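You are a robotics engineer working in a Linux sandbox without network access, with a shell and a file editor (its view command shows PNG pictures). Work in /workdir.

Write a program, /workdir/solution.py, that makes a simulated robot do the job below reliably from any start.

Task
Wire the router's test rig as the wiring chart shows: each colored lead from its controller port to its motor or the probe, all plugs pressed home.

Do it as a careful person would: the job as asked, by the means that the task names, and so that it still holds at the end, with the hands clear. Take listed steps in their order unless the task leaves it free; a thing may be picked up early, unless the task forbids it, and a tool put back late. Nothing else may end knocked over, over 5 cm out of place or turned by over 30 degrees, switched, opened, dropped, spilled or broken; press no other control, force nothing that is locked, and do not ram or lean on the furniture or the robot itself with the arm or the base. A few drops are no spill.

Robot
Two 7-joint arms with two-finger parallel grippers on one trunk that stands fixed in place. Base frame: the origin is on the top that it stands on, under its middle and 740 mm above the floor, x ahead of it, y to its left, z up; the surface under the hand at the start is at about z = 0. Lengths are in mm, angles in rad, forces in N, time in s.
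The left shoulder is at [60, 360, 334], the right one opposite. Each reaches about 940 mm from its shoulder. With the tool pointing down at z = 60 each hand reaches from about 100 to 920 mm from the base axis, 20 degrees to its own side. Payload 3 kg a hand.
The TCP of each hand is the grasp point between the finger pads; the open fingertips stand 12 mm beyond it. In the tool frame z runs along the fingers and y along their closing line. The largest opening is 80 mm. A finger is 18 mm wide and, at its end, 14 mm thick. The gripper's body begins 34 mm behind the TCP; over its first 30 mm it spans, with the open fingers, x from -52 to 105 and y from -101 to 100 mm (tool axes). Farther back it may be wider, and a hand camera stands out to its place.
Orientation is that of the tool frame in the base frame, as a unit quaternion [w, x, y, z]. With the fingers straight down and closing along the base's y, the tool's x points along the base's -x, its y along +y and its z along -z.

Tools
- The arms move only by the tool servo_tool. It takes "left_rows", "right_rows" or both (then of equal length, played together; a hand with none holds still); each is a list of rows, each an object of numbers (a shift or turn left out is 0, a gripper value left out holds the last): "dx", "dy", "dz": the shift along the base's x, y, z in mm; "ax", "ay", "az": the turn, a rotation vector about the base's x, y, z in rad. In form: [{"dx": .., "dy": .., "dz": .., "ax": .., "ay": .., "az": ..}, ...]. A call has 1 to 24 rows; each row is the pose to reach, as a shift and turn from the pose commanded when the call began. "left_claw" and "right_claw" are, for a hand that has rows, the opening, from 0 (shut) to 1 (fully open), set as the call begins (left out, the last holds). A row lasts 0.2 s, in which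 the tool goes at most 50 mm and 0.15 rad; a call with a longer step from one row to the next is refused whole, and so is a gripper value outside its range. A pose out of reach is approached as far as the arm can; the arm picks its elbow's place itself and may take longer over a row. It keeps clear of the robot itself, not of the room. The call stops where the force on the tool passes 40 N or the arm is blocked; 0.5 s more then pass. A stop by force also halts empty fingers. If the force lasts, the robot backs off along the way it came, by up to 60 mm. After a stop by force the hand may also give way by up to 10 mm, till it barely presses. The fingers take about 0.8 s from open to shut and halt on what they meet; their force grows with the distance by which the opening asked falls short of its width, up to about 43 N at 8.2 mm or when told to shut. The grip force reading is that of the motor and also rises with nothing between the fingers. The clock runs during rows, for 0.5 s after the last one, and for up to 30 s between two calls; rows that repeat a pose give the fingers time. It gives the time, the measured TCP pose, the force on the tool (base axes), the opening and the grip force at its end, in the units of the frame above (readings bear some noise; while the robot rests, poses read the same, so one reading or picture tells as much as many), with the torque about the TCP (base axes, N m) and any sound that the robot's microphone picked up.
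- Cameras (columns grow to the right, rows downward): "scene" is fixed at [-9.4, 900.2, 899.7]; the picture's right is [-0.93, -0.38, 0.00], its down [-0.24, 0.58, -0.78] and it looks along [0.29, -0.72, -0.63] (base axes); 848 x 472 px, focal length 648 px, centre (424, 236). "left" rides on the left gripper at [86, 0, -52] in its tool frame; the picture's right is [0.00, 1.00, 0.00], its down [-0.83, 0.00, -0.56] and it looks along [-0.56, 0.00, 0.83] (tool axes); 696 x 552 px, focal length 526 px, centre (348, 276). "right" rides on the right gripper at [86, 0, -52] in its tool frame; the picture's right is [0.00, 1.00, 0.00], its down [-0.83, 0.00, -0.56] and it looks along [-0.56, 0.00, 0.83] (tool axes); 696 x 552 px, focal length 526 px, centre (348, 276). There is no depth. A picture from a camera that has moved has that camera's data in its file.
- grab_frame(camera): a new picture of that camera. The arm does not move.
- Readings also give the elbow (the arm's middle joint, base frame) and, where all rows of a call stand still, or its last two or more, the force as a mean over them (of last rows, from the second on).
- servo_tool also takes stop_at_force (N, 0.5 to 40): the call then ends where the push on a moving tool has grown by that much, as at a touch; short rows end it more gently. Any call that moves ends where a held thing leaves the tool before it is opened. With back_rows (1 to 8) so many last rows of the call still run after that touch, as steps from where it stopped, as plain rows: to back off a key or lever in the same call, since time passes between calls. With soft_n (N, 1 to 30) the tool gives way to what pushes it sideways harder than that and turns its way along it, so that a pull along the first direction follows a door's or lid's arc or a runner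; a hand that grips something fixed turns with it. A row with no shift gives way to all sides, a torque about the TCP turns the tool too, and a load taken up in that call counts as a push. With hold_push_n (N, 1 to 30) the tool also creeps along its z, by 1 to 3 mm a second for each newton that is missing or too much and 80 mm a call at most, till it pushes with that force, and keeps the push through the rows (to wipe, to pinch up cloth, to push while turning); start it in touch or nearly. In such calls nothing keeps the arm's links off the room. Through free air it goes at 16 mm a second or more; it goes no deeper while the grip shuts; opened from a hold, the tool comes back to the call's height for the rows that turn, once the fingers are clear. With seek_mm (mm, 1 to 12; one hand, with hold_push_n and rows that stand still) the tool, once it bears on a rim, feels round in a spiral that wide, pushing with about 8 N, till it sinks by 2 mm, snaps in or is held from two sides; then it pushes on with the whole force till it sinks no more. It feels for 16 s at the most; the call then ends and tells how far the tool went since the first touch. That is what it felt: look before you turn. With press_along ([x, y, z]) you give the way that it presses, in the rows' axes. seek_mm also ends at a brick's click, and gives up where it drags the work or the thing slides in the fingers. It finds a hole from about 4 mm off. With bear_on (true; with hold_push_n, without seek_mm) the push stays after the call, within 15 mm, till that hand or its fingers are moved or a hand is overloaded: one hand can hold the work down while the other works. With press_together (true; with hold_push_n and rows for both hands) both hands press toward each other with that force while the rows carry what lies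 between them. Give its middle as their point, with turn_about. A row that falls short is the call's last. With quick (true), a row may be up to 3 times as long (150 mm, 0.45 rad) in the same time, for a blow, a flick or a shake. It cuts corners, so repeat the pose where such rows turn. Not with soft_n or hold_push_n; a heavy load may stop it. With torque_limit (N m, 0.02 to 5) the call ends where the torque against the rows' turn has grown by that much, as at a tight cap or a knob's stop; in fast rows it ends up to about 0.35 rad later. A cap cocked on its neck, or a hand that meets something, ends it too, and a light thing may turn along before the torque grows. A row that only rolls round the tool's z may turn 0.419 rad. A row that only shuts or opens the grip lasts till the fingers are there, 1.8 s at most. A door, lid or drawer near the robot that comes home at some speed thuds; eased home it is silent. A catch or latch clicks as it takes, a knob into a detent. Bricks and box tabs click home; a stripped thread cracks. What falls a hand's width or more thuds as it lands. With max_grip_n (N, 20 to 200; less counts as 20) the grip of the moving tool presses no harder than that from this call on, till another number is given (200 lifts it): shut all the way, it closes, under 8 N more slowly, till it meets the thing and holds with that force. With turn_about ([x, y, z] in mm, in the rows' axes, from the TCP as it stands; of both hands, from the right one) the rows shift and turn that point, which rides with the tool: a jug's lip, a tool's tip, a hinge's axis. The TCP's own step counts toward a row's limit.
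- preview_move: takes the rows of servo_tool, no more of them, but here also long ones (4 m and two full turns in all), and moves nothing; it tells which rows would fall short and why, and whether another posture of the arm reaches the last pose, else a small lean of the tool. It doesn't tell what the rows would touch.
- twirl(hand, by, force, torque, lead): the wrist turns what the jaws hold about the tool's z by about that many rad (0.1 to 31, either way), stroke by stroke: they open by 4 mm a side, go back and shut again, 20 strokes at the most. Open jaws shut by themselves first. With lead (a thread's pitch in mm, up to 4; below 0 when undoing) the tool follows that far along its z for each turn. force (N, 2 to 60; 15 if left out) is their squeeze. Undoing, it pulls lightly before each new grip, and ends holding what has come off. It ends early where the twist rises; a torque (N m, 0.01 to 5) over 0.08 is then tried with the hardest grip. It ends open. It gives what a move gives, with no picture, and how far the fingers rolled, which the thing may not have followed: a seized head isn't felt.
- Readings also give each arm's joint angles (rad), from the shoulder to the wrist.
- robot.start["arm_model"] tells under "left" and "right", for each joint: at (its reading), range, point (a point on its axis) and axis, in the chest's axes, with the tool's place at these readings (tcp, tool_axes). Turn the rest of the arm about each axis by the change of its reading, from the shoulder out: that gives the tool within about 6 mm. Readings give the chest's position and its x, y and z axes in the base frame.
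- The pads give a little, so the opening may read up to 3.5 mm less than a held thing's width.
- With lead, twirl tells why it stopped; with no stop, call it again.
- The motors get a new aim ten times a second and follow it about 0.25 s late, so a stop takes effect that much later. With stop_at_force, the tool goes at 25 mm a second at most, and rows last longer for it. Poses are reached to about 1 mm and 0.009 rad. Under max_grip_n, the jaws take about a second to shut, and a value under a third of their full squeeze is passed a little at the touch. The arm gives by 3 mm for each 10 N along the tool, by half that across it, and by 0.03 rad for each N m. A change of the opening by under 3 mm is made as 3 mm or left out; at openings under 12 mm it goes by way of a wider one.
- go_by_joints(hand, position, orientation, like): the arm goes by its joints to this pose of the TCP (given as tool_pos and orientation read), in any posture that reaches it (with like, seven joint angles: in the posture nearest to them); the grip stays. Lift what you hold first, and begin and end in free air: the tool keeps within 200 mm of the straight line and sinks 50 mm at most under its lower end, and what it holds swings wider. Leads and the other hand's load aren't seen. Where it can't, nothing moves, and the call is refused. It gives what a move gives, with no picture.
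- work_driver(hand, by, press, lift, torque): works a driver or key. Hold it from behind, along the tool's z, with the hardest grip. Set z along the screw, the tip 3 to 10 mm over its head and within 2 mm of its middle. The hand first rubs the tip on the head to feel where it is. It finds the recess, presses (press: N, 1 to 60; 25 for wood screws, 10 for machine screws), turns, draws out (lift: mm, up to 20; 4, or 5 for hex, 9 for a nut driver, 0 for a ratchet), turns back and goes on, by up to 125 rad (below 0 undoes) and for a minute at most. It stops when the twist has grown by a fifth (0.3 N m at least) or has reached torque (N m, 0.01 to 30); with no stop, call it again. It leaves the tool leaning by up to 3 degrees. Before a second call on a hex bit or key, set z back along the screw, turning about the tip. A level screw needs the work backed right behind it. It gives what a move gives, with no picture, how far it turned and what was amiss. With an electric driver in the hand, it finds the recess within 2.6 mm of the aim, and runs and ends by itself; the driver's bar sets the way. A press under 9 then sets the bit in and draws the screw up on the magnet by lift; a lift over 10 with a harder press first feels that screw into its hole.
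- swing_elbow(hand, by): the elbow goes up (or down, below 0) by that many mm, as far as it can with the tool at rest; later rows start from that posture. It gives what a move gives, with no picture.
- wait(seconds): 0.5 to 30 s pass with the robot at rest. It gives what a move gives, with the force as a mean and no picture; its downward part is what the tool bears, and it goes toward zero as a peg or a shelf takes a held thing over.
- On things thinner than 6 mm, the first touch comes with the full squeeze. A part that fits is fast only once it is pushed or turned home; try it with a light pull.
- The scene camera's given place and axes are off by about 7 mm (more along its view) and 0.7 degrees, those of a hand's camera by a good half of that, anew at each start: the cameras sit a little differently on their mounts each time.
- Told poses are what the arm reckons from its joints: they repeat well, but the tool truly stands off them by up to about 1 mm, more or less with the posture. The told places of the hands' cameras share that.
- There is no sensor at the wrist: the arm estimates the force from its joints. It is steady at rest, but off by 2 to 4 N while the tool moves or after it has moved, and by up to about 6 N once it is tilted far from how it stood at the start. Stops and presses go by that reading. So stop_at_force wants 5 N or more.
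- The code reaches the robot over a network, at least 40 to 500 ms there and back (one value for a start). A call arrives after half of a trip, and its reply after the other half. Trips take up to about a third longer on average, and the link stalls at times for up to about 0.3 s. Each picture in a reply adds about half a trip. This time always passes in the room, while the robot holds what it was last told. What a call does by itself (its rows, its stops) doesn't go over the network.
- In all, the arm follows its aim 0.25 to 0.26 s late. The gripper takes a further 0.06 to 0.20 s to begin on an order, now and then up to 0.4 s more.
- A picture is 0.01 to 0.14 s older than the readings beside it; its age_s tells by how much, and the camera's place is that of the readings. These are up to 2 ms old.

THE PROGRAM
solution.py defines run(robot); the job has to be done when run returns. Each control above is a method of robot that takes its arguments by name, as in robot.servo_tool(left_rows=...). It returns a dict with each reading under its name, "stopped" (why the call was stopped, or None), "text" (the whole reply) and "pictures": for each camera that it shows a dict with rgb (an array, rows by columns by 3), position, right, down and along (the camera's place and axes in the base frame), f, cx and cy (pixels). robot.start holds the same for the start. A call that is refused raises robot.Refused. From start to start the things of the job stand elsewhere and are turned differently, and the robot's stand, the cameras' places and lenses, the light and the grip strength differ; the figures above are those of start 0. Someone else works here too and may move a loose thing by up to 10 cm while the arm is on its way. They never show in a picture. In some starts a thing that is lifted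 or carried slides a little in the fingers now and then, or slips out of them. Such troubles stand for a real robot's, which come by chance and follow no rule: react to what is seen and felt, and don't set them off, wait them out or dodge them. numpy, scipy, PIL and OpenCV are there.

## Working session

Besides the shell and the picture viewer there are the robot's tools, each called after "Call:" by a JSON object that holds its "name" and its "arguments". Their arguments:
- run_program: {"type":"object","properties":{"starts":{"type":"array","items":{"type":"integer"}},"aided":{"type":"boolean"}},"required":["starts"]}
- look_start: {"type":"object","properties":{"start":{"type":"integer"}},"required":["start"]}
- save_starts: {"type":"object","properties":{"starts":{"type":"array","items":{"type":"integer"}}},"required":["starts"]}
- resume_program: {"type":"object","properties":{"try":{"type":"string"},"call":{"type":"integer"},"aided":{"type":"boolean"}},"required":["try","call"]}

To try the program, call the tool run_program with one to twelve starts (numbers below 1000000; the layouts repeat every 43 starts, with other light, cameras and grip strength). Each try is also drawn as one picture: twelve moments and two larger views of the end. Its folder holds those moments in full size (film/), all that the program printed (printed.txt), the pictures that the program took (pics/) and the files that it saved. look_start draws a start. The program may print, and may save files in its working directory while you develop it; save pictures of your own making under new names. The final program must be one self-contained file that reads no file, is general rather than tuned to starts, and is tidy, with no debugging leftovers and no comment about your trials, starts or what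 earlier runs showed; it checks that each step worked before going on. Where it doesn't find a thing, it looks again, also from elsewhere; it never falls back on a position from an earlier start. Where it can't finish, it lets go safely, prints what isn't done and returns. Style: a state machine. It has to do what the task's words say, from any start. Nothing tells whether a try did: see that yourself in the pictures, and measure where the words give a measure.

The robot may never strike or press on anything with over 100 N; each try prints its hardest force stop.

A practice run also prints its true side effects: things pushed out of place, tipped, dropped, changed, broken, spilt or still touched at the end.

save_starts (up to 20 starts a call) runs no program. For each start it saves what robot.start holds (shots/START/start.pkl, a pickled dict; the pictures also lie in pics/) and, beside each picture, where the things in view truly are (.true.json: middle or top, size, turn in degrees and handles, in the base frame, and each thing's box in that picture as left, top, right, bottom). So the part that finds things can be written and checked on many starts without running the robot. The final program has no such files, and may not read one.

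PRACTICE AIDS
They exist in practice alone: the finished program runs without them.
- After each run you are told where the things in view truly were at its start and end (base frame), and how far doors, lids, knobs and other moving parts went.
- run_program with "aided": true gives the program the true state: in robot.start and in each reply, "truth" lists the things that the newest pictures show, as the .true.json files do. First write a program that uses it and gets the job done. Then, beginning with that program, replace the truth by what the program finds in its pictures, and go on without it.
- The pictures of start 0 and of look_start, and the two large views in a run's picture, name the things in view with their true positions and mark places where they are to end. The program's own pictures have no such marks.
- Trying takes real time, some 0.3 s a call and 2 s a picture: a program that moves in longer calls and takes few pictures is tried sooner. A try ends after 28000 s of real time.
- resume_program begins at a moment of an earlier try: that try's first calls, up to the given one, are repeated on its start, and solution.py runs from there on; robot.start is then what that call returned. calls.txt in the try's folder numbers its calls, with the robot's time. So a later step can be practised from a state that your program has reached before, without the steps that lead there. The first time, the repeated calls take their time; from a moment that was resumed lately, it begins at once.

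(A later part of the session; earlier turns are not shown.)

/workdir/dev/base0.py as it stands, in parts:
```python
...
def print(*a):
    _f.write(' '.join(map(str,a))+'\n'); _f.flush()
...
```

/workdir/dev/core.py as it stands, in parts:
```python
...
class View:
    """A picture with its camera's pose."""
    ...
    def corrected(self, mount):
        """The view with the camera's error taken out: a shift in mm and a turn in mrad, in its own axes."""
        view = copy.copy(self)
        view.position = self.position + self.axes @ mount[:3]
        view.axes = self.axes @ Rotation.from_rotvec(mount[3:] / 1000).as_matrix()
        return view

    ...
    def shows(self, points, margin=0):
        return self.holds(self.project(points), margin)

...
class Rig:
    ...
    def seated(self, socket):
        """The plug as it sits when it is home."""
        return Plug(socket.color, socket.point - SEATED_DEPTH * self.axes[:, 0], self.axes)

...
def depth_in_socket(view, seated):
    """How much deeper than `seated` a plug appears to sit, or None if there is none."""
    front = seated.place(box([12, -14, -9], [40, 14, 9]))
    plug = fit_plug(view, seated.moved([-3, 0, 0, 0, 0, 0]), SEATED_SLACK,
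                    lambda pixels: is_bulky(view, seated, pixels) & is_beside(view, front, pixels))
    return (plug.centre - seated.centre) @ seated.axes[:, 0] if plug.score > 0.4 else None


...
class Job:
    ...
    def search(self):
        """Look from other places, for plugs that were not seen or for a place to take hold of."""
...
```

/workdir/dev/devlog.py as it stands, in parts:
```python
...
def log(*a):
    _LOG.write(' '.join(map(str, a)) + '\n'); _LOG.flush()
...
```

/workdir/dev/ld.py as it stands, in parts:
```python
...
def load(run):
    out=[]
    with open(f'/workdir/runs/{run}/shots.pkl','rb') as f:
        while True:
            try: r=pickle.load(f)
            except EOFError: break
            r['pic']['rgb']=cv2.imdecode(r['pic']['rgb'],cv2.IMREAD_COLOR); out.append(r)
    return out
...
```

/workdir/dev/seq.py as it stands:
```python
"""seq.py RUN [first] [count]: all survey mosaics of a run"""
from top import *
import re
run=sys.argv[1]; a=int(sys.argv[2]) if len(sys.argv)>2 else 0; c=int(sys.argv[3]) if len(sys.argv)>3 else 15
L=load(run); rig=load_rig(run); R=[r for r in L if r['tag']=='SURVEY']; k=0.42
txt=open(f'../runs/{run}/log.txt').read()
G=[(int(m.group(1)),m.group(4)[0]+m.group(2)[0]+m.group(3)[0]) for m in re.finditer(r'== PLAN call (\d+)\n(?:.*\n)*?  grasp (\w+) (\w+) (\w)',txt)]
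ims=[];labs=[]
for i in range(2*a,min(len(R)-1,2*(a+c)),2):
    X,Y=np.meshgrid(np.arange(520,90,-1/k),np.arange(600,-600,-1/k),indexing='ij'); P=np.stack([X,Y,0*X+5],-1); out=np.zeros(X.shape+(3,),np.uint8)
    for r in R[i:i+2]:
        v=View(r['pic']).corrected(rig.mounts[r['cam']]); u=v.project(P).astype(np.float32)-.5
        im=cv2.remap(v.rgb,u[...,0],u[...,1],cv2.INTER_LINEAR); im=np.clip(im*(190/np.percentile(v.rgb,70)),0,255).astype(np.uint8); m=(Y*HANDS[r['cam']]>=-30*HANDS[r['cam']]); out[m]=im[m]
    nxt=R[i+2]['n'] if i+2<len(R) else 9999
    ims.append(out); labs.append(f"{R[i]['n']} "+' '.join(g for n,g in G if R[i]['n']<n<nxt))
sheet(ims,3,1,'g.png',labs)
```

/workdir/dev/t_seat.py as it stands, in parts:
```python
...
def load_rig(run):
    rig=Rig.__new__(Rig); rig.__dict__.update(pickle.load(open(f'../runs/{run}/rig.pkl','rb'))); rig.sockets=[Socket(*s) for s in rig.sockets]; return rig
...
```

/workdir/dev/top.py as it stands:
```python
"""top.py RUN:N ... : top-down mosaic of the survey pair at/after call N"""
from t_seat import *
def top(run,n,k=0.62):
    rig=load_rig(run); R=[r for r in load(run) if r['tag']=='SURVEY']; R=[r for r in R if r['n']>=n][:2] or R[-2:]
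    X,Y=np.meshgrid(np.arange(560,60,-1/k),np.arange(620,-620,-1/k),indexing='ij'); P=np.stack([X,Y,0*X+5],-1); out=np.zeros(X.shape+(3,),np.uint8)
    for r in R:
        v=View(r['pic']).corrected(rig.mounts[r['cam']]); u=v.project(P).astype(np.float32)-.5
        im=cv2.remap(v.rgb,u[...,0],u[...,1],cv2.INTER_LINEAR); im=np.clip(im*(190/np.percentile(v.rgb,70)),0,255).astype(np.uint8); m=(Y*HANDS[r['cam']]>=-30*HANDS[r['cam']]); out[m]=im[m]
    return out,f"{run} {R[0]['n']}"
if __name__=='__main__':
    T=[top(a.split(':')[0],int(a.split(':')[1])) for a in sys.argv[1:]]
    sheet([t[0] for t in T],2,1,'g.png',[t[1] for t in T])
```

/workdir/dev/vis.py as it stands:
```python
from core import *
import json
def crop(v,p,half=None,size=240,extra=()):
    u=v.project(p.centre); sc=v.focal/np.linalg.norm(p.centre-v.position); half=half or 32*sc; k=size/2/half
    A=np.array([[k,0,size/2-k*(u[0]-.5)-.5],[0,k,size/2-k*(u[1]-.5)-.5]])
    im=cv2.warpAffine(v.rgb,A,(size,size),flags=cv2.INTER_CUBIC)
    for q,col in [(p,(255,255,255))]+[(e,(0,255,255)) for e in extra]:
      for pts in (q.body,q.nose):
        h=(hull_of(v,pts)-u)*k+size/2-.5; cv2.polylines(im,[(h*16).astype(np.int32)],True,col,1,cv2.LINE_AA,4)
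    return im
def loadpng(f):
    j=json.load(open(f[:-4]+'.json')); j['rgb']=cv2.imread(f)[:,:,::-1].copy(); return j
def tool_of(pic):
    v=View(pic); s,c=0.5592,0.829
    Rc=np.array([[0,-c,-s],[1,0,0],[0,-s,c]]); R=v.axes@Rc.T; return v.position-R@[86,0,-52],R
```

```bash
cd /workdir/dev && python3 seq.py 033_start148 && grep -n "scene\|grasp\|FAILED\|truth\|depth" ../runs/033_start148/log.txt | cut -c1-260 | tail -22
```

```text
397:  depth 10.5
407:  scene b(445,396 h85 s1.0) r(346,-303 h-92 s0.9) g(304,247 h94 s0.9)  filled 01111100
408:  truth g(306,246,8 h96 t90) g(458,-4,46 h1 t90) y(458,-108,46 h0 t89) y(458,-240,46 h0 t91) r(458,48,46 h0 t89) r(347,-303,8 h-92 t90) b(447,394,8 h85 t90) b(453,-59,44 h6 t94)
412:  grasp SIDES right g(304.9,247.7,7.5 h94 p-0.00 r0.00 s0.87) [305.11 244.69  16.  ] lean -0.20 cost 10 -> the Y motor 
417:  grasp SIDES right g(305.6,248.1,7.5 h96 p-0.00 r0.00 s0.95) [305.9  245.09  16.  ] lean -0.20 cost 10 -> the Y motor g(306,246,8 h96 t90) g(458,-4,46 h1 t90)
435:  depth 11.4
445:  scene b(457,411 h72 s0.9) r(347,-304 h-94 s0.9)  filled 01111101
446:  truth g(458,305,46 h1 t90) g(458,-4,46 h1 t90) y(458,-108,46 h0 t89) y(458,-240,46 h0 t91) r(458,48,46 h0 t89) r(347,-305,8 h-94 t90) b(458,410,8 h72 t90) b(453,-59,44 h6 t94)
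450:  grasp SIDES right r(347.0,-305.0,7.5 h-94 p-0.00 r0.00 s0.89) [ 347.25 -301.97   16.  ] lean 0.20 cost 22 -> the X motor 
454:  grasp SIDES right r(347.0,-305.7,7.5 h-94 p-0.00 r0.00 s0.95) [ 347.24 -302.68   16.  ] lean 0.20 cost 22 -> the X motor r(458,48,46 h0 t89) r(347,-305,8 h-94 t90)
472:  depth 9.5
481:  scene b(457,411 h72 s1.0)  filled 11111101
482:  truth g(458,305,46 h1 t90) g(458,-4,46 h1 t90) y(458,-108,46 h0 t89) y(458,-240,46 h0 t90) r(458,48,46 h0 t90) r(458,-364,46 h-2 t90) b(458,410,8 h72 t90) b(453,-59,44 h6 t94)
486:  grasp ENDS left b(457.2,411.9,7.5 h55 p-0.00 r0.00 s0.96) [461.37 408.97  23.47] lean 0.13 cost 51 -> the Z motor 
490:  grasp ENDS left b(457.6,411.1,7.9 h55 p-0.00 r0.00 s0.96) [461.8  408.17  23.85] lean 0.13 cost 51 -> the Z motor b(458,410,8 h72 t90) b(453,-59,44 h6 t94)
510:  scene b(375,417 h99 s1.0)  filled 11111101
511:  truth g(458,305,46 h1 t90) g(458,-4,46 h1 t90) y(458,-108,46 h0 t89) y(458,-240,46 h0 t90) r(458,48,46 h0 t90) r(458,-364,46 h-2 t90) b(378,415,8 h100 t90) b(453,-58,44 h6 t94)
515:  grasp SIDES left b(375.7,417.3,7.5 h99 p-0.00 r0.00 s0.96) [376.17 414.36  16.  ] lean 0.20 cost 16 -> the Z motor 
519:  grasp SIDES left b(377.4,416.8,7.6 h100 p-0.00 r0.00 s0.96) [377.94 413.87  16.14] lean 0.20 cost 15 -> the Z motor b(378,415,8 h100 t90) b(453,-58,44 h6 t94)
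537:  depth 10.5
546:  scene  filled 11111111
547:  truth g(458,305,46 h1 t90) g(458,-4,46 h1 t90) y(458,-108,46 h0 t89) y(458,-240,46 h0 t90) r(458,48,46 h0 t90) r(458,-364,46 h-2 t90) b(458,180,46 h0 t89) b(453,-58,44 h5 t94)
```

View /workdir/dev/g.png

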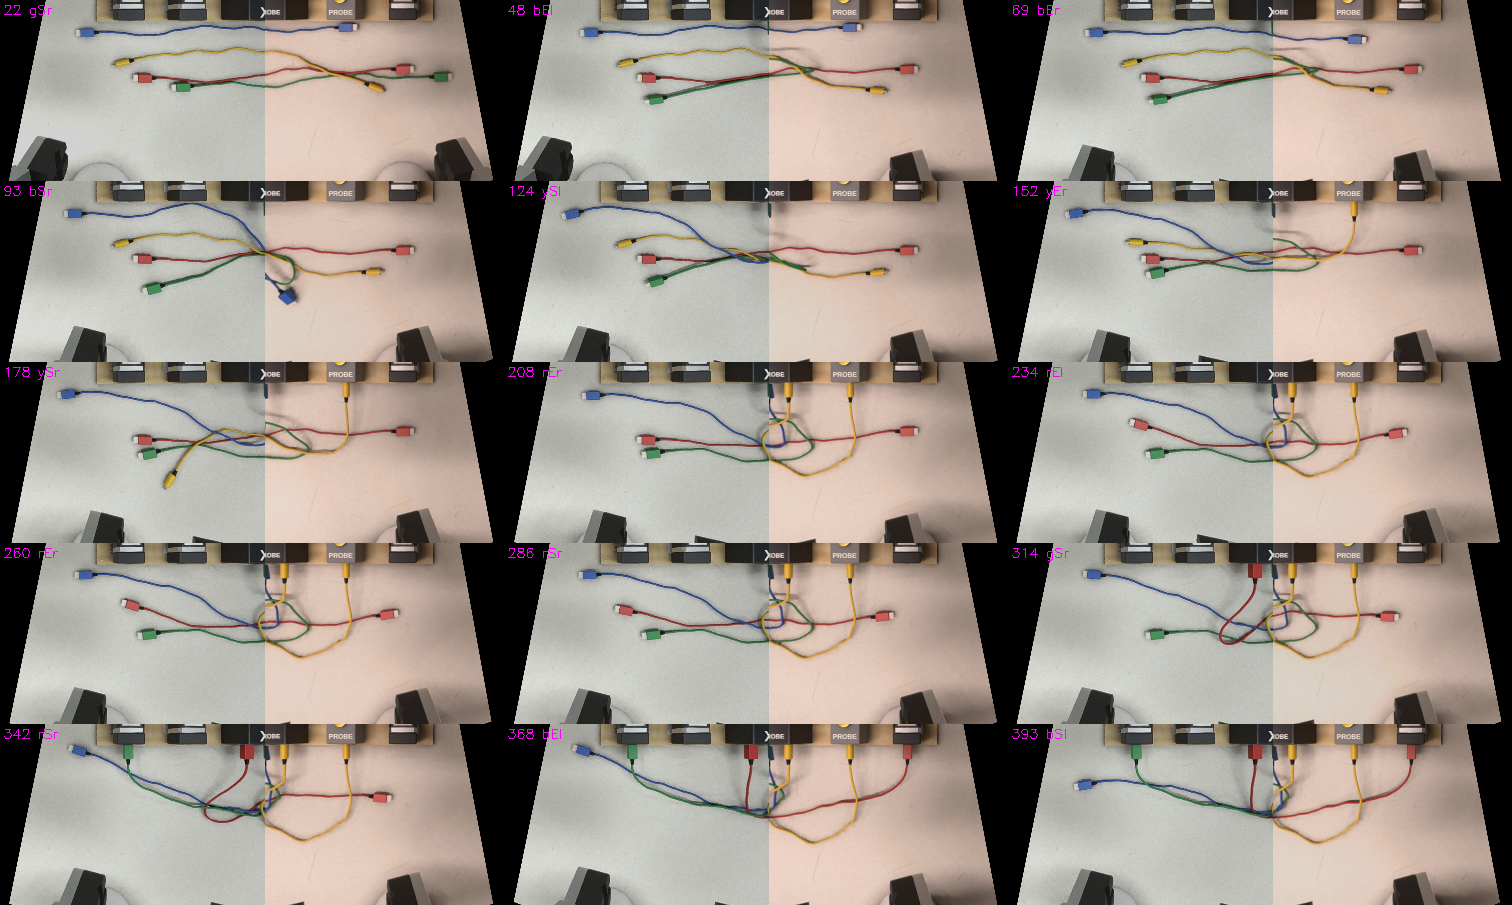

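```bash
cd /workdir/dev && grep -n "truth\|== SURVEY" ../runs/033_start148/log.txt | sed 's/.*\(== SURVEY call [0-9]*\).*/\1/' | grep -o "== SURVEY call [0-9]*\|b(45[0-9],-5[0-9],4[0-9] [^)]*)" | tr '\n' ' '; echo; cat t_seat.py; cat t8.py | head -40; cat ld.py
```

```text
== SURVEY call 21 == SURVEY call 43 == SURVEY call 63 == SURVEY call 87 == SURVEY call 119 b(453,-56,47 h1 t89) == SURVEY call 146 b(453,-56,46 h1 t90) == SURVEY call 171 b(453,-56,45 h1 t91) == SURVEY call 202 b(453,-59,44 h6 t94) == SURVEY call 227 b(453,-59,44 h6 t94) == SURVEY call 253 b(453,-59,44 h6 t94) == SURVEY call 279 b(453,-59,44 h6 t94) == SURVEY call 308 b(453,-59,44 h6 t94) == SURVEY call 336 b(453,-59,44 h6 t94) == SURVEY call 363 b(453,-59,44 h6 t94) == SURVEY call 386 b(453,-58,44 h6 t94) == SURVEY call 414 b(453,-58,44 h5 t94) 
from vis import *
from ld import *
import pickle,sys,glob,core
np.set_printoptions(precision=1,suppress=True,linewidth=160)
def load_rig(run):
    rig=Rig.__new__(Rig); rig.__dict__.update(pickle.load(open(f'../runs/{run}/rig.pkl','rb'))); rig.sockets=[Socket(*s) for s in rig.sockets]; return rig
if __name__=='__main__':
  ims=[]
  for run in sorted(glob.glob('../runs/'+sys.argv[1])):
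    run=run.split('/')[-1]; rig=load_rig(run); D={}; E=[]
    for r in [r for r in load(run) if r['tag']=='SURVEY' and r['truth']]:
        v=View(r['pic']).corrected(rig.mounts[r['cam']])
        for i,s in enumerate(rig.sockets):
            g=rig.seated(s)
            if not v.shows(g.body,4).all(): continue
            there=any(np.linalg.norm(np.array(t['centre'])-g.centre)<4 for t in r['truth'] if t['name'].endswith('plug'))
            f=fit_plug(v,g.moved([-3,0,0,0,0,0]),np.array([6,2,.3,.01,.02,.03]),g.place(box([12,-14,-9],[40,14,9])))
            if there: D.setdefault((i,r['cam'][0]),[]).append([*(f.centre-g.centre)[:2],f.score,color_share(v,g)])
            else: E.append((round(f.score,2),round(color_share(v,g),2),r['n'],i))
    print(run,'empty',sorted(E)[-2:])
    for k,d in sorted(D.items()): d=np.array(d); print('  ',k,len(d),'dx',d[:,0].min().round(1),d[:,0].max().round(1),'dy',d[:,1].mean().round(1),'score',d[:,2].min().round(2),'share',d[:,3].min().round(2))
from t_seat import *
S=[];N=[]
for run in sorted(glob.glob('../runs/02[89]_*')):
    run=run.split('/')[-1]; rig=load_rig(run)
    R=[r for r in load(run) if r['tag']=='SURVEY' and r['truth']]
    for a,b in zip(R[::2],R[1::2]):
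        V=[View(r['pic']).corrected(rig.mounts[r['cam']]) for r in (a,b)]
        T=a['truth']+b['truth']
        for i,s in enumerate(rig.sockets):
            g=rig.seated(s)
            vs=[v for v in V if v.shows(g.body,4).all()]
            there=any(np.linalg.norm(np.array(t['centre'])-g.centre)<9 for t in T if t['name'].endswith('plug'))
            cs=[round(color_share(v,g),2) for v in vs]; ca=[round(color_share(v,g,v.any_color),2) for v in vs]
            if not there and max(cs,default=0)<.2: continue
            ds=[depth_in_socket(v,g) for v in vs]
            (S if there else N).append((run,a['n'],i,cs,ca,[d if d is None else round(d,1) for d in ds]))
pickle.dump((S,N),open('/tmp/seat.pkl','wb'))
print(len(S),len(N))
print('seated, lowest')
for x in sorted(S,key=lambda x:min(x[3],default=0))[:25]: print(x)
print('seated with None')
for x in [x for x in S if None in x[5]][:30]: print(x)
print('not seated')
for x in sorted(N,key=lambda x:-max(x[3]))[:30]: print(x)
import pickle,cv2,numpy as np
def load(run):
    out=[]
    with open(f'/workdir/runs/{run}/shots.pkl','rb') as f:
        while True:
            try: r=pickle.load(f)
            except EOFError: break
            r['pic']['rgb']=cv2.imdecode(r['pic']['rgb'],cv2.IMREAD_COLOR); out.append(r)
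    return out
def sheet(ims,nc,sc,out,labels=None):
    ims=[cv2.resize(np.ascontiguousarray(i),None,fx=sc,fy=sc,interpolation=cv2.INTER_AREA if sc<1 else cv2.INTER_CUBIC) for i in ims]
    h=max(i.shape[0] for i in ims);w=max(i.shape[1] for i in ims)
    cs=[]
    for k,i in enumerate(ims):
        c=np.zeros((h,w,3),np.uint8);c[:i.shape[0],:i.shape[1]]=i if i.ndim==3 else i[...,None]
        if labels: cv2.putText(c,str(labels[k]),(3,14),0,0.45,(255,0,255),1)
        cs.append(c)
    while len(cs)%nc: cs.append(cs[0]*0)
    cv2.imwrite(out,np.vstack([np.hstack(cs[i:i+nc]) for i in range(0,len(cs),nc)])[:,:,::-1])
```

```bash
cd /workdir/dev && sed -n 138,175p ../runs/033_start148/log.txt | cut -c1-330
```

```text
  grasp SIDES right b(249.1,-90.0,14.1 h-151 p0.15 r0.00 s0.93) [250.61 -89.22  22.97] lean 0.05 cost 12 -> the controller's Z port b(444,420,8 h89 t90) b(251,-90,14 h-152 t68)
== GRASP call 101
   #102 servo t=176.1 r n=3 [250.8, -88.8, 84.1] F [0.0, -0.5, 0.5] w 31.7 j [0.7, 0.0, 0.3, 2.9, 0.1, 0.3, 0.4]   
   #103 servo t=178.8 r n=10 [251.1, -89.2, 39.3] F [-0.5, -1.3, 1.3] w 31.7 j [0.7, 0.2, 0.2, 2.9, -0.1, 0.1, 0.5] {'stop_at_force': 12}  
   #104 servo t=181.1 r n=8 [250.0, -89.6, 22.5] F [-0.7, 0.0, 0.6] w 31.7 j [0.8, 0.3, 0.1, 2.9, -0.2, 0.1, 0.5] {'stop_at_force': 6}  
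   #105 servo t=182.3 r n=1 [250.0, -89.5, 22.6] F [-0.3, 0.0, 0.6] w 19.3 j [0.8, 0.3, 0.1, 2.9, -0.2, 0.1, 0.5]   
== CARRY call 105
   #106 servo t=183.8 r n=4 [249.7, -89.5, 79.5] F [0.4, 0.3, -2.8] w 19.3 j [0.7, 0.0, 0.3, 2.9, 0.1, 0.3, 0.4]   
   #108 servo t=188.8 r n=20 [396.9, -60.7, 79.8] F [-1.9, 0.3, -1.4] w 19.3 j [0.5, 0.3, 0.2, 2.6, -0.7, 0.3, -1.4]   
   #109 servo t=190.3 r n=4 [422.3, -56.0, 79.9] F [-0.9, -0.5, -1.1] w 19.3 j [0.4, 0.3, 0.2, 2.5, -0.8, 0.2, -1.8]   
== MEASURE call 109
   #110 servo t=191.6 r n=2 [421.6, -55.8, 54.4] F [-0.1, -0.5, -0.9] w 19.3 j [0.4, 0.4, 0.2, 2.5, -0.9, 0.2, -1.6]   
   #111 pic right
  held b(423.6,-56.9,43.3 h-1 p0.14 r0.01 s0.75) in tool [-0.26  1.13 11.29] was [0.52 0.   8.42] b(444,435,8 h105 t90) b(422,-56,45 h-2 t76)
== INSERT call 111
   #112 servo t=193.1 r n=1 [438.0, -54.9, 57.0] F [-0.3, -0.3, -2.2] w 19.3 j [0.6, 0.4, -0.0, 2.4, -1.3, 0.2, -1.3]   
   #113 servo t=194.4 r n=3 [443.3, -55.2, 56.3] F [-1.6, 1.1, -1.8] w 19.3 j [0.6, 0.4, -0.0, 2.4, -1.3, 0.2, -1.3] {'stop_at_force': 9}  
   #114 servo t=203.1 r n=2 [451.4, -56.4, 58.4] F [-2.8, 1.4, -2.0] w 19.3 j [0.5, 0.4, 0.0, 2.4, -1.1, 0.2, -1.5] {'hold_push_n': 24, 'seek_mm': 5} stopped in row 2 (right hand): it sank and bears again, or is held from two sides; the commanded pose is now t {'the right tool went since the first touch': [4.2, -1.5, 2.2]}
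== PRESS call 114
   #115 servo t=205.0 r n=6 [452.0, -56.1, 56.8] F [-19.7, -3.0, 4.0] w 19.3 j [0.6, 0.4, -0.1, 2.4, -1.3, 0.2, -1.3] {'hold_push_n': 20}  
   #116 servo t=206.6 r n=4 [452.0, -56.1, 56.7] F [-10.5, -3.1, 2.2] w 19.3 j [0.6, 0.4, -0.1, 2.4, -1.3, 0.2, -1.3] {'stop_at_force': 8}  
   #117 servo t=208.1 r n=4 [452.1, -56.1, 56.8] F [-16.6, -3.9, 3.6] w 19.3 j [0.6, 0.4, -0.1, 2.4, -1.3, 0.2, -1.3] {'hold_push_n': 18}  
  depth 7.1
== RELEASE call 117
   #118 servo t=210.1 r n=1 [452.1, -56.1, 56.8] F [-0.4, 0.5, 0.0] w 31.3 j [0.6, 0.4, -0.1, 2.4, -1.3, 0.2, -1.3]   
   #119 servo t=211.4 r n=3 [437.5, -56.8, 81.6] F [1.3, -0.3, -0.6] w 31.3 j [0.6, 0.3, -0.0, 2.5, -1.2, 0.2, -1.4]   
== SURVEY call 119
   #121 servo t=215.2 r n=14 [414.9, -374.1, 380.0] F [-0.8, -0.7, -1.4] w 31.3 j [0.5, -0.9, -0.6, 2.7, -0.2, 1.0, -3.0]   
   #123 servo t=218.4 l n=11 [414.1, 375.1, 379.6] F [-2.6, 0.0, 1.1] w 40.5 j [0.4, -0.9, -0.6, 2.7, -0.2, 1.0, -3.0]   
   #124 pic left
   #125 pic right
  scene b(442,437 h105 s1.0) g(284,241 h105 s0.9 EDGE) r(336,257 h88 s0.9) r(356,-358 h-89 s0.8) y(371,313 h108 s0.7) y(303,-288 h-88 s0.7)  filled 00011000
  truth g(287,240,10 h83 t90) g(458,-4,46 h0 t89) y(374,312,8 h106 t90) y(304,-289,8 h-84 t90) r(338,256,8 h88 t90) r(357,-358,8 h-89 t90) b(444,435,8 h105 t90) b(453,-56,47 h1 t89)
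== PLAN call 125
   #126 servo t=222.6 l n=6 [399.4, 620.2, 399.9] F [-1.0, -3.0, 0.8] w 40.5 j [0.1, -0.6, -0.6, 2.4, -0.4, 1.2, -2.8]   
   #126 servo t=222.6 r n=6 [400.0, -619.8, 400.2] F [0.6, 1.5, 0.0] w 31.3 j [0.2, -0.6, -0.7, 2.4, -0.4, 1.2, -2.8]   
  cpu 4.6
  grasp SIDES left y(303.6,-288.2,7.5 h-88 p-0.00 r0.00 s0.65) [ 303.44 -285.21   16.  ] lean -0.20 cost 9 -> the probe 
```

```bash
cd /workdir/dev && cat > t11.py <<'E'
import glob,re,sys
tot=0
for f in sorted(glob.glob('../runs/0[23]*/log.txt')):
    if int(f.split('/')[2][:3])<24: continue
    L=open(f).read().split('\n')
    idx=[i for i,l in enumerate(L) if l.startswith('== PRESS')]
    for i in idx:
        j=next((k for k in range(i+1,len(L)) if L[k].startswith('==')),len(L)-1)
        seg=L[i-1:j]
        snap=any('snap' in l for l in seg)
        tot+=1
        if not snap:
            tr=next((l for l in L[j:] if l.startswith('  truth')),'')
            g=next(l for l in L[:i][::-1] if l.startswith('  grasp'))
            c=g.split()[3][0]
            print(f.split('/')[2],L[i],[l.strip() for l in seg if 'depth' in l],L[j][:12],L[i-1][:10],re.findall(c+r'\(4[0-9]+,[-0-9]+,[34][0-9] [^)]*\)',tr),g.split('->')[1][:25])
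print(tot)
E
python3 t11.py
```

```text
025_start14 == PRESS call 318 ['depth 9.3'] == RELEASE c    #318 se ['y(458,-108,46 h-1 t90)']  the probe y(458,-108,46 
026_start29 == PRESS call 232 ['depth 9.2'] == RELEASE c    #232 se []  the controller's Y port 
026_start29 == PRESS call 388 ['depth 9.8'] == RELEASE c    #388 se ['r(458,48,47 h0 t88)']  the X motor r(458,48,47 
026_start29 == PRESS call 488 ['depth 9.1'] == RELEASE c    #488 se ['g(458,305,47 h0 t88)', 'g(458,-4,46 h0 t89)']  the Y motor g(252,179,8 
028_start19 == PRESS call 254 ['depth 10.2'] == RELEASE c    #254 se ['b(458,180,47 h0 t89)', 'b(458,-56,47 h0 t88)']  the Z motor b(464,415,8 
028_start19 == PRESS call 388 ['depth -20.4'] == MEASURE c    #388 se []  the controller's Y port 
028_start19 == PRESS call 396 ['depth -18.6'] == SET_DOWN     #396 se []  the controller's Y port 
029_start29 == PRESS call 323 ['depth 9.1'] == RELEASE c    #323 se ['r(458,48,46 h0 t89)', 'r(458,-365,46 h0 t89)']  the X motor r(458,48,46 
029_start32 == PRESS call 228 ['depth 10.4'] == RELEASE c    #228 se ['y(457,-108,45 h0 t93)']  the probe y(458,-107,46 
029_start32 == PRESS call 481 ['depth 11.3'] == RELEASE c    #481 se ['b(458,180,47 h-1 t89)']  the controller's Z port 
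029_start62 == PRESS call 421 ['depth 14.2'] == RELEASE c    #421 se ['y(458,-108,46 h0 t91)']  the probe y(458,-107,46 
030_start62 == PRESS call 31 ['depth 12.7'] == RELEASE c    #31 ser ['y(458,-108,46 h0 t89)']  the probe y(458,-108,46 
032_start72 == PRESS call 453 ['depth 8.8'] == RELEASE c    #453 se ['b(458,180,46 h0 t89)', 'b(458,-56,46 h0 t90)']  the Z motor b(354,392,8 
032_start76 == PRESS call 580 ['depth 11.6'] == RELEASE c    #580 se ['b(458,180,46 h-1 t90)']  the controller's Z port 
032_start76 == PRESS call 640 ['depth 11.1'] == RELEASE c    #640 se ['b(458,180,46 h-1 t90)']  the controller's Z port 
033_start148 == PRESS call 114 ['depth 7.1'] == RELEASE c    #114 se ['b(453,-56,47 h1 t89)']  the controller's Z port 
581
```

```bash
cd /workdir/dev && cat > t12.py <<'E'
from t_seat import *
S=[]
for run in sorted(glob.glob('../runs/033_*')):
    run=run.split('/')[-1]; rig=load_rig(run)
    R=[r for r in load(run) if r['tag']=='SURVEY' and r['truth']]
    for a,b in list(zip(R[::2],R[1::2]))[::2]:
        V=[View(r['pic']).corrected(rig.mounts[r['cam']]) for r in (a,b)]
        T=a['truth']+b['truth']
        for i,s in enumerate(rig.sockets):
            g=rig.seated(s)
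            vs=[v for v in V if v.shows(g.body,4).all()]
            th=[np.array(t['centre'])-g.centre for t in T if t['name'].endswith('plug') and np.linalg.norm(np.array(t['centre'])-g.centre)<9]
            if not th: continue
            ds=[depth_in_socket(v,g) for v in vs]
            S.append((run,a['n'],i,th[0].round(1).tolist(),[d if d is None else round(d,1) for d in ds]))
print(len(S))
m=np.array([max([d for d in x[4] if d is not None],default=np.nan) for x in S]); print(np.nanpercentile(m,[0,1,5,25,50,75,95,100]),np.isnan(m).sum())
for k in np.argsort(m)[:25]: print(S[k])
print([x for x in S if x[3][0]<-3])
E
python3 t12.py
```

```text
422
[-5.3 -4.3  0.   0.7  1.1  1.5  2.   2.4] 0
('033_start148', 393, 3, [-4.7, -1.8, -1.9], [np.float64(-5.3), np.float64(-5.4)])
('033_start148', 286, 3, [-4.7, -2.8, -1.9], [np.float64(-5.2), np.float64(-5.0)])
('033_start148', 178, 3, [-4.7, 0.2, -0.9], [np.float64(-5.0), np.float64(-4.9)])
('033_start148', 234, 3, [-4.7, -2.8, -1.9], [np.float64(-5.7), np.float64(-4.8)])
('033_start148', 124, 3, [-4.7, 0.2, 1.1], [np.float64(-4.6), np.float64(-4.4)])
('033_start148', 342, 3, [-4.7, -2.8, -1.9], [np.float64(-5.2), np.float64(-4.1)])
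('033_start115', 423, 6, [0.7, -0.2, 0.0], [np.float64(-0.4)])
('033_start170', 778, 4, [0.5, 0.1, -0.1], [np.float64(-0.3)])
('033_start170', 454, 4, [0.5, 0.1, -0.1], [np.float64(-0.3)])
('033_start170', 916, 4, [0.5, 0.1, -0.1], [np.float64(-0.2)])
('033_start115', 309, 6, [0.7, -0.2, 0.0], [np.float64(-0.2)])
('033_start115', 246, 6, [0.7, -0.2, 0.0], [np.float64(-0.2)])
('033_start170', 824, 6, [0.9, 0.1, 0.9], [np.float64(-0.2)])
('033_start170', 916, 6, [0.9, 0.1, 0.9], [np.float64(-0.2)])
('033_start119', 258, 2, [0.3, 0.6, -0.0], [np.float64(-0.1)])
('033_start115', 366, 6, [0.7, -0.2, 0.0], [np.float64(-0.1)])
('033_start170', 672, 6, [0.9, 0.1, 0.9], [np.float64(-0.1)])
('033_start170', 778, 6, [0.9, 0.1, 0.9], [np.float64(-0.1)])
('033_start170', 870, 6, [0.9, 0.1, 0.9], [np.float64(-0.1)])
('033_start170', 732, 6, [0.9, 0.1, 0.9], [np.float64(-0.1)])
('033_start148', 393, 2, [0.3, 0.0, 0.1], [np.float64(0.0)])
('033_start170', 962, 6, [0.9, 0.1, 0.9], [np.float64(-0.0)])
('033_start170', 916, 7, [1.2, 0.3, -0.1], [np.float64(0.1)])
('033_start148', 393, 1, [0.2, -0.3, 0.1], [np.float64(0.1)])
('033_start170', 870, 7, [1.2, 0.3, -0.1], [np.float64(0.1)])
[('033_start148', 124, 3, [-4.7, 0.2, 1.1], [np.float64(-4.6), np.float64(-4.4)]), ('033_start148', 178, 3, [-4.7, 0.2, -0.9], [np.float64(-5.0), np.float64(-4.9)]), ('033_start148', 234, 3, [-4.7, -2.8, -1.9], [np.float64(-5.7), np.float64(-4.8)]), ('033_start148', 286, 3, [-4.7, -2.8, -1.9], [np.float64(-5.2), np.float64(-5.0)]), ('033_start148', 342, 3, [-4.7, -2.8, -1.9], [np.float64(-5.2), np.float64(-4.1)]), ('033_start148', 393, 3, [-4.7, -1.8, -1.9], [np.float64(-5.3), np.float64(-5.4)])]
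```

```bash
cd /workdir/dev && python3 - <<'E'
import pickle,numpy as np
S,N=pickle.load(open('/tmp/seat.pkl','rb'))
m=np.array([max([d for d in x[5] if d is not None],default=np.nan) for x in S]); print(len(m),np.nanpercentile(m,[0,1,5,25,50,75,95,100]),np.isnan(m).sum())
for k in np.argsort(m)[:12]: print(S[k])
E
sed -i 's/033_\*/032_*/' t12.py; python3 t12.py | cut -c1-200 | head -14
```

```text
1763 [-5.2 -1.  -0.3  0.6  1.3  1.7  2.2  4.2] 2
('029_start29', 314, 1, [np.float64(0.71)], [np.float64(0.71)], [np.float64(-5.2)])
('028_start19', 246, 3, [np.float64(0.8), np.float64(0.79)], [np.float64(0.91), np.float64(0.92)], [np.float64(-4.6), np.float64(-5.4)])
('028_start19', 264, 3, [np.float64(0.78), np.float64(0.72)], [np.float64(0.86), np.float64(0.86)], [np.float64(-4.4), np.float64(-5.9)])
('029_start62', 413, 2, [np.float64(0.71)], [np.float64(0.71)], [np.float64(-3.8)])
('028_start37', 441, 1, [np.float64(0.97)], [np.float64(0.97)], [np.float64(-3.5)])
('028_start37', 439, 1, [np.float64(0.96)], [np.float64(0.96)], [np.float64(-3.4)])
('028_start37', 437, 1, [np.float64(0.96)], [np.float64(0.96)], [np.float64(-3.4)])
('028_start37', 435, 1, [np.float64(0.96)], [np.float64(0.96)], [np.float64(-3.4)])
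('029_start84', 296, 1, [np.float64(0.84)], [np.float64(0.84)], [np.float64(-1.4)])
('029_start84', 510, 1, [np.float64(0.88)], [np.float64(0.88)], [np.float64(-1.3)])
('029_start84', 361, 1, [np.float64(0.85)], [np.float64(0.85)], [np.float64(-1.2)])
('029_start84', 260, 1, [np.float64(0.88)], [np.float64(0.88)], [np.float64(-1.2)])
478
[-4.9 -0.8 -0.1  0.5  1.1  1.7  2.4  3.7] 0
('032_start72', 445, 2, [0.2, -0.4, 0.1], [np.float64(-4.9)])
('032_start76', 572, 2, [-2.7, -0.4, -1.8], [np.float64(-1.8)])
('032_start46', 367, 3, [-2.3, -6.1, 0.2], [np.float64(-1.5), np.float64(-1.7)])
('032_start76', 533, 2, [-2.7, 1.6, -1.8], [np.float64(-1.4)])
('032_start46', 417, 3, [-2.3, -5.1, 0.2], [np.float64(-1.1), np.float64(-1.6)])
('032_start53', 231, 2, [0.5, 0.2, 0.2], [np.float64(-0.7)])
('032_start53', 129, 2, [0.5, 0.2, 0.2], [np.float64(-0.7)])
('032_start53', 78, 2, [0.5, 0.2, 0.2], [np.float64(-0.7)])
('032_start53', 504, 2, [0.5, 0.2, 0.2], [np.float64(-0.6)])
('032_start53', 392, 2, [0.5, 0.2, 0.2], [np.float64(-0.6)])
('032_start53', 446, 2, [0.5, 0.2, 0.2], [np.float64(-0.5)])
('032_start53', 504, 1, [0.5, 0.3, 0.2], [np.float64(-0.5)])
```

```bash
cd /workdir/dev && grep -n -B7 "FAILED in INSPECT" ../runs/033_start122/log.txt ../runs/033_start93/log.txt ../runs/033_start89/log.txt | grep -v "== \|cpu" | cut -d: -f2- | cut -c1-330 | sed 's/.*log.txt-//' | head -70
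```

```text
404-   #312 servo t=530.6 l n=6 [399.3, 619.5, 401.1] F [-0.8, -0.7, -0.9] w 26.9 j [0.3, -0.7, -0.7, 2.4, -0.5, 1.2, -2.7]   
405-   #312 servo t=530.6 r n=6 [399.8, -620.7, 400.2] F [0.8, 0.0, 0.4] w 31.2 j [0.8, -1.2, -1.0, 2.3, -1.0, 1.6, -2.4]   
406-  grasp SIDES right g(282.8,341.1,7.5 h62 p-0.00 r0.00 s0.74) [281.39 338.47  16.  ] lean 0.20 cost 19 -> the Y motor 
408-   #316 servo t=537.5 r n=20 [384.2, 139.4, 233.9] F [1.2, 0.4, 0.3] w 31.2 j [2.9, -0.9, -1.6, 2.1, -1.2, 1.1, -2.1]   
 'row 1 (row 1: joint 1 at its end (1 is at the shoulder); short by 40.0 mm and 0.07 rad)'}
410:  FAILED in INSPECT
--
421-   #324 servo t=549.9 l n=6 [400.1, 619.7, 399.8] F [-1.2, -2.4, 0.1] w 26.9 j [0.3, -0.7, -0.8, 2.4, -0.5, 1.2, -2.7]   
422-   #324 servo t=549.9 r n=6 [399.6, -620.2, 400.0] F [2.6, -0.5, 0.4] w 31.2 j [0.8, -1.2, -1.0, 2.3, -1.0, 1.6, -2.4]   
423-  grasp SIDES right g(282.7,341.0,7.5 h62 p-0.00 r0.00 s0.76) [281.24 338.37  16.  ] lean 0.20 cost 44 -> the Y motor 
425-   #328 servo t=556.8 r n=20 [384.3, 138.8, 234.2] F [1.3, -0.2, 0.3] w 31.2 j [2.9, -0.9, -1.6, 2.1, -1.2, 1.1, -2.1]   
 'row 1 (row 1: joint 1 at its end (1 is at the shoulder); short by 40.0 mm and 0.07 rad)'}
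427:  FAILED in INSPECT
--
468-   #362 servo t=613.4 l n=6 [399.5, 620.0, 399.6] F [1.0, 1.4, -0.6] w 40.8 j [0.8, -1.2, -1.0, 2.3, -1.0, 1.6, -2.4]   
469-   #362 servo t=613.4 r n=6 [398.9, -619.6, 400.5] F [1.0, 0.4, 0.6] w 31.2 j [0.8, -1.2, -1.0, 2.3, -1.0, 1.6, -2.4]   
470-  grasp SIDES right g(337.5,317.6,7.5 h39 p-0.00 r0.00 s0.87) [335.17 315.71  16.  ] lean 0.20 cost 17 -> the Y motor 
472-   #366 servo t=620.9 r n=20 [384.4, 121.3, 233.6] F [1.0, -0.7, 0.5] w 31.2 j [2.9, -0.7, -1.7, 2.1, -1.0, 1.0, -1.9]   
 'row 1 (row 1: joint 1 at its end (1 is at the shoulder); short by 29.0 mm and 0.035 rad)'}
474:  FAILED in INSPECT
--
643-   #495 servo t=852.5 l n=6 [399.1, 620.7, 400.4] F [-0.5, -2.0, -0.5] w 22.3 j [0.7, -1.0, -1.0, 2.3, -0.8, 1.5, -2.4]   
644-   #495 servo t=852.5 r n=6 [399.8, -620.3, 400.1] F [1.4, 0.2, 0.1] w 31.2 j [-0.6, -0.5, -0.0, 2.4, -0.0, 1.1, -3.1]   
645-  grasp SIDES left y(172.0,-192.6,7.5 h-73 p-0.00 r0.00 s0.71) [ 171.1  -189.73   16.  ] lean 0.20 cost 21 -> the probe 
647-   #499 servo t=858.9 l n=20 [381.2, -113.0, 210.0] F [-2.4, -0.3, -0.7] w 27.4 j [2.9, -0.6, -1.9, 2.2, -0.8, 0.7, -2.7]   
 'row 1 (row 1: joint 1 at its end (1 is at the shoulder); short by 5.0 mm and 0.017 rad)'}
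649:  FAILED in INSPECT
--
660-   #507 servo t=872.4 l n=6 [399.3, 619.7, 400.6] F [-0.8, 2.0, -2.1] w 27.4 j [0.8, -1.2, -1.0, 2.3, -0.9, 1.6, -2.4]   
661-   #507 servo t=872.4 r n=6 [399.7, -620.3, 399.9] F [1.6, 0.0, 0.3] w 31.2 j [-0.6, -0.5, -0.0, 2.4, -0.0, 1.1, -3.1]   
662-  grasp SIDES left y(171.7,-193.1,7.5 h-72 p-0.00 r0.00 s0.72) [ 170.75 -190.21   16.  ] lean 0.20 cost 47 -> the probe 
664-   #511 servo t=878.2 l n=20 [380.9, -113.5, 210.5] F [-1.3, 0.1, -0.3] w 27.4 j [2.8, -0.7, -1.8, 2.2, -0.9, 0.8, -2.6]   
 'row 1 (row 1: joint 1 at its end (1 is at the shoulder); short by 5.0 mm and 0.017 rad)'}
666:  FAILED in INSPECT
--
707-   #545 servo t=936.5 l n=6 [399.7, 620.3, 400.2] F [-1.0, -1.7, -1.1] w 40.8 j [0.8, -1.1, -1.0, 2.3, -0.9, 1.6, -2.4]   
708-   #545 servo t=936.5 r n=6 [399.8, -620.0, 399.9] F [2.5, -0.8, 0.6] w 31.2 j [-0.6, -0.5, -0.0, 2.4, -0.0, 1.1, -3.1]   
709-  grasp SIDES left y(238.1,-195.2,7.5 h-56 p-0.00 r0.00 s0.51) [ 236.43 -192.67   16.  ] lean 0.20 cost 13 -> the probe 
711-   #549 servo t=942.7 l n=20 [381.0, -115.5, 209.4] F [-1.5, -1.0, -0.5] w 26.9 j [2.9, -0.6, -1.8, 2.2, -0.9, 0.8, -2.4]   
 'row 1 (row 1: joint 1 at its end (1 is at the shoulder); short by 12.0 mm and 0.017 rad)'}
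713:  FAILED in INSPECT
--
724-   #557 servo t=956.1 l n=6 [400.2, 620.4, 399.7] F [-1.1, -1.1, -0.8] w 26.9 j [0.8, -1.2, -1.0, 2.3, -1.0, 1.6, -2.4]   
725-   #557 servo t=956.1 r n=6 [399.1, -620.4, 399.9] F [1.9, 0.5, 0.0] w 31.2 j [-0.7, -0.5, 0.0, 2.4, 0.0, 1.1, -3.2]   
726-  grasp SIDES left y(239.0,-192.4,7.5 h-62 p-0.00 r0.00 s0.82) [ 237.59 -189.74   16.  ] lean 0.20 cost 37 -> the probe 
728-   #561 servo t=961.9 l n=20 [382.0, -113.1, 209.1] F [1.2, -1.0, -0.5] w 26.9 j [2.8, -0.6, -1.8, 2.2, -0.9, 0.8, -2.5]   
 'row 1 (row 1: joint 1 at its end (1 is at the shoulder); short by 9.0 mm and 0.017 rad)'}
730:  FAILED in INSPECT
--
255-   #190 servo t=312.8 l n=6 [400.1, 620.4, 400.1] F [-0.5, 0.8, 0.4] w 31.4 j [0.8, -1.1, -1.0, 2.3, -0.9, 1.6, -2.4]   
256-   #190 servo t=312.8 r n=6 [399.1, -620.2, 399.6] F [-1.1, 0.4, -0.7] w 32.2 j [0.8, -1.2, -1.0, 2.3, -0.9, 1.6, -2.4]   
257-  grasp SIDES left y(337.8,-310.0,7.5 h-58 p-0.00 r0.00 s0.77) [ 336.19 -307.49   19.5 ] lean 0.20 cost 18 -> the probe 
259-   #194 servo t=320.6 l n=20 [384.1, -114.5, 233.7] F [-0.9, 1.8, 0.0] w 27.4 j [2.9, -0.5, -1.8, 2.2, -0.8, 0.8, -2.3]   
 'row 1 (row 1: joint 1 at its end (1 is at the shoulder); short by 14.0 mm and 0.017 rad)'}
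261:  FAILED in INSPECT
--
272-   #202 servo t=333.0 l n=6 [399.2, 620.3, 399.7] F [1.0, -0.9, 0.0] w 27.4 j [0.8, -1.2, -1.0, 2.3, -0.9, 1.6, -2.4]   
273-   #202 servo t=333.0 r n=6 [399.5, -620.6, 399.7] F [-1.2, -0.8, 0.9] w 32.2 j [0.8, -1.2, -1.0, 2.3, -0.9, 1.6, -2.4]   
275-  grasp SIDES left y(337.9,-309.9,7.5 h-58 p-0.00 r0.00 s0.76) [ 336.27 -307.37   19.5 ] lean 0.20 cost 43 -> the probe 
277-   #206 servo t=343.4 l n=20 [383.7, -113.9, 234.0] F [-0.4, 0.8, -0.6] w 27.4 j [2.9, -0.5, -1.8, 2.2, -0.8, 0.8, -2.3]   
 'row 1 (row 1: joint 1 at its end (1 is at the shoulder); short by 14.0 mm and 0.017 rad)'}
279:  FAILED in INSPECT
--
362-   #259 servo t=443.6 l n=6 [399.5, 620.2, 399.5] F [0.3, 0.4, 1.0] w 31.3 j [0.7, -1.1, -1.0, 2.3, -0.9, 1.6, -2.4]   
363-   #259 servo t=443.6 r n=6 [400.1, -620.8, 400.9] F [0.9, -0.7, -0.5] w 31.9 j [0.7, -1.0, -1.0, 2.3, -0.8, 1.5, -2.5]   
364-  grasp ENDS left g(224.5,511.5,7.5 h73 p-0.00 r0.00 s0.91) [235.06 508.22  21.6 ] lean 0.50 cost 62 -> the Y motor 
366-   #263 servo t=450.3 l n=20 [355.6, 507.9, 172.7] F [0.2, 0.0, -0.6] w 41.2 j [0.6, -0.4, -1.1, 2.7, -0.6, 1.0, -0.2]   
 "row 8 (row 8: the arm would meet the robot's body; short by 4.0 mm and 0.07 rad)"}
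368:  FAILED in INSPECT
--
```

```bash
cd /workdir/dev && cat > t13.py <<'E'
import glob,re,numpy as np,collections
R=[]
for f in sorted(glob.glob('../runs/0[23]*/log.txt')):
    if int(f.split('/')[2][:3])<28: continue
    L=open(f).read().split('\n')
    for i,l in enumerate(L):
        if not l.startswith('== INSPECT'): continue
        g=L[i-1]
        if not g.startswith('  grasp'): continue
        hand=g.split()[2]; side=1 if hand=='left' else -1
        y=float(re.search(r'\[ *([-0-9.]+) +([-0-9.]+)',g).group(2))*side
        k=next(k for k in range(i,0,-1) if re.search(r'servo t=[0-9.]+ %s n'%hand[0],L[k]))
        j=eval(re.search(r' j (\[[^]]*\])',L[k]).group(1))
        e=next(k for k in range(i+1,len(L)) if L[k].startswith('=='))
        seg=' '.join(L[i:e])
        why=re.search(r'\(row \d+: ([^;(]*)',seg)
        R.append((y,j[0],why.group(1) if why else ('other' if 'FAILED' in seg and ' pic ' not in seg else ''),f.split('/')[2],l))
print(len(R),collections.Counter(r[2] for r in R))
for lo,hi in((-700,-250),(-250,-100),(-100,200),(200,800)):
    print(lo,hi,[(a,sum(1 for r in R if lo<r[0]<=hi and a<r[1]<=a+.3 and r[2]),sum(1 for r in R if lo<r[0]<=hi and a<r[1]<=a+.3)) for a in np.arange(-1.25,1.2,.3).round(2).tolist()])
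E
python3 t13.py
```

```text
825 Counter({'': 799, "the arm would meet the robot's body": 13, 'joint 1 at its end ': 11, 'joint 4 at its end ': 2})
-700 -250 [(-1.25, 0, 0), (-0.95, 0, 2), (-0.65, 0, 19), (-0.35, 0, 27), (-0.05, 0, 60), (0.25, 0, 59), (0.55, 5, 89), (0.85, 0, 0), (1.15, 0, 0)]
-250 -100 [(-1.25, 0, 0), (-0.95, 0, 3), (-0.65, 0, 37), (-0.35, 0, 41), (-0.05, 0, 51), (0.25, 0, 44), (0.55, 6, 94), (0.85, 0, 0), (1.15, 0, 0)]
-100 200 [(-1.25, 0, 0), (-0.95, 0, 0), (-0.65, 0, 10), (-0.35, 0, 4), (-0.05, 0, 18), (0.25, 0, 23), (0.55, 0, 29), (0.85, 0, 0), (1.15, 0, 0)]
200 800 [(-1.25, 0, 0), (-0.95, 0, 2), (-0.65, 0, 8), (-0.35, 0, 18), (-0.05, 0, 29), (0.25, 3, 45), (0.55, 12, 113), (0.85, 0, 0), (1.15, 0, 0)]
```

```bash
cd /workdir/dev && cat > t14.py <<'E'
import glob,re,numpy as np,collections
R=collections.defaultdict(list)
for f in sorted(glob.glob('../runs/03[23]*/log.txt')):
    last={}
    for l in open(f):
        m=re.search(r'(servo|joints) t=[0-9.]+ ([lr]) .*?\[([-0-9.]+), ([-0-9.]+), ([-0-9.]+)\] F .* j (\[[^]]*\])',l)
        if not m: continue
        p=np.abs([float(m.group(i)) for i in (3,4,5)]); j=eval(m.group(6)); h=m.group(2)
        if np.linalg.norm(p-[400,620,400])<5 and h in last: R[last[h][0]].append((j[0],last[h][1],last[h][2]))
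        if np.linalg.norm(p-[415,375,380])<5: last[h]=j
        else: last.pop(h,None)
for k in sorted(R): print(k,len(R[k]),np.round(np.mean(R[k],0),2),np.min(R[k],0)[0],np.max(R[k],0)[0])
E
python3 t14.py; grep -h "go_by\|joints t" ../runs/033_start122/log.txt | head -5 | cut -c1-250
```

```text
-2.4 1 [0.  1.1 2.4] -0.0 -0.0
-2.2 1 [-0.1  1.3  2.2] -0.1 -0.1
-2.1 1 [0.  1.4 2.2] -0.0 -0.0
-2.0 2 [-0.05  1.5   2.2 ] -0.1 -0.0
-0.5 1 [-0.7 -0.8  0.2] -0.7 -0.7
-0.2 30 [-0.63 -0.8   0.  ] -0.7 -0.6
-0.1 19 [-0.55 -0.8  -0.09] -0.6 -0.5
-0.0 24 [-0.42 -0.8  -0.18] -0.5 -0.4
0.1 29 [-0.3  -0.8  -0.29] -0.4 -0.2
0.2 30 [-0.2  -0.8  -0.35] -0.2 -0.1
0.3 28 [-0.04 -0.88 -0.47] -0.1 -0.0
0.4 22 [ 0.08 -0.9  -0.54] 0.0 0.1
0.5 59 [ 0.17 -0.96 -0.62] 0.1 0.2
0.6 112 [ 0.29 -1.   -0.7 ] 0.2 0.4
0.7 55 [ 0.43 -1.09 -0.78] 0.4 0.5
0.8 43 [ 0.54 -1.18 -0.83] 0.5 0.6
0.9 188 [ 0.62 -1.28 -0.9 ] 0.6 0.7
1.0 145 [ 0.78 -1.41 -0.9 ] 0.7 0.8
1.1 47 [ 0.8 -1.5 -0.9] 0.8 0.8
2.6 7 [-0.01  0.8  -2.9 ] -0.1 -0.0
   #398 go_by t=684.2 r n=0 [415.2, -375.2, 380.1] F [0.4, 0.8, -1.4] w 31.2 j [0.3, -0.9, -0.5, 2.7, -0.0, 1.0, -3.1]   
   #415 go_by t=712.3 r n=0 [415.5, -375.2, 379.7] F [1.8, 0.6, 0.0] w 41.3 j [0.3, -0.9, -0.5, 2.7, 0.0, 1.0, -3.1]   
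```

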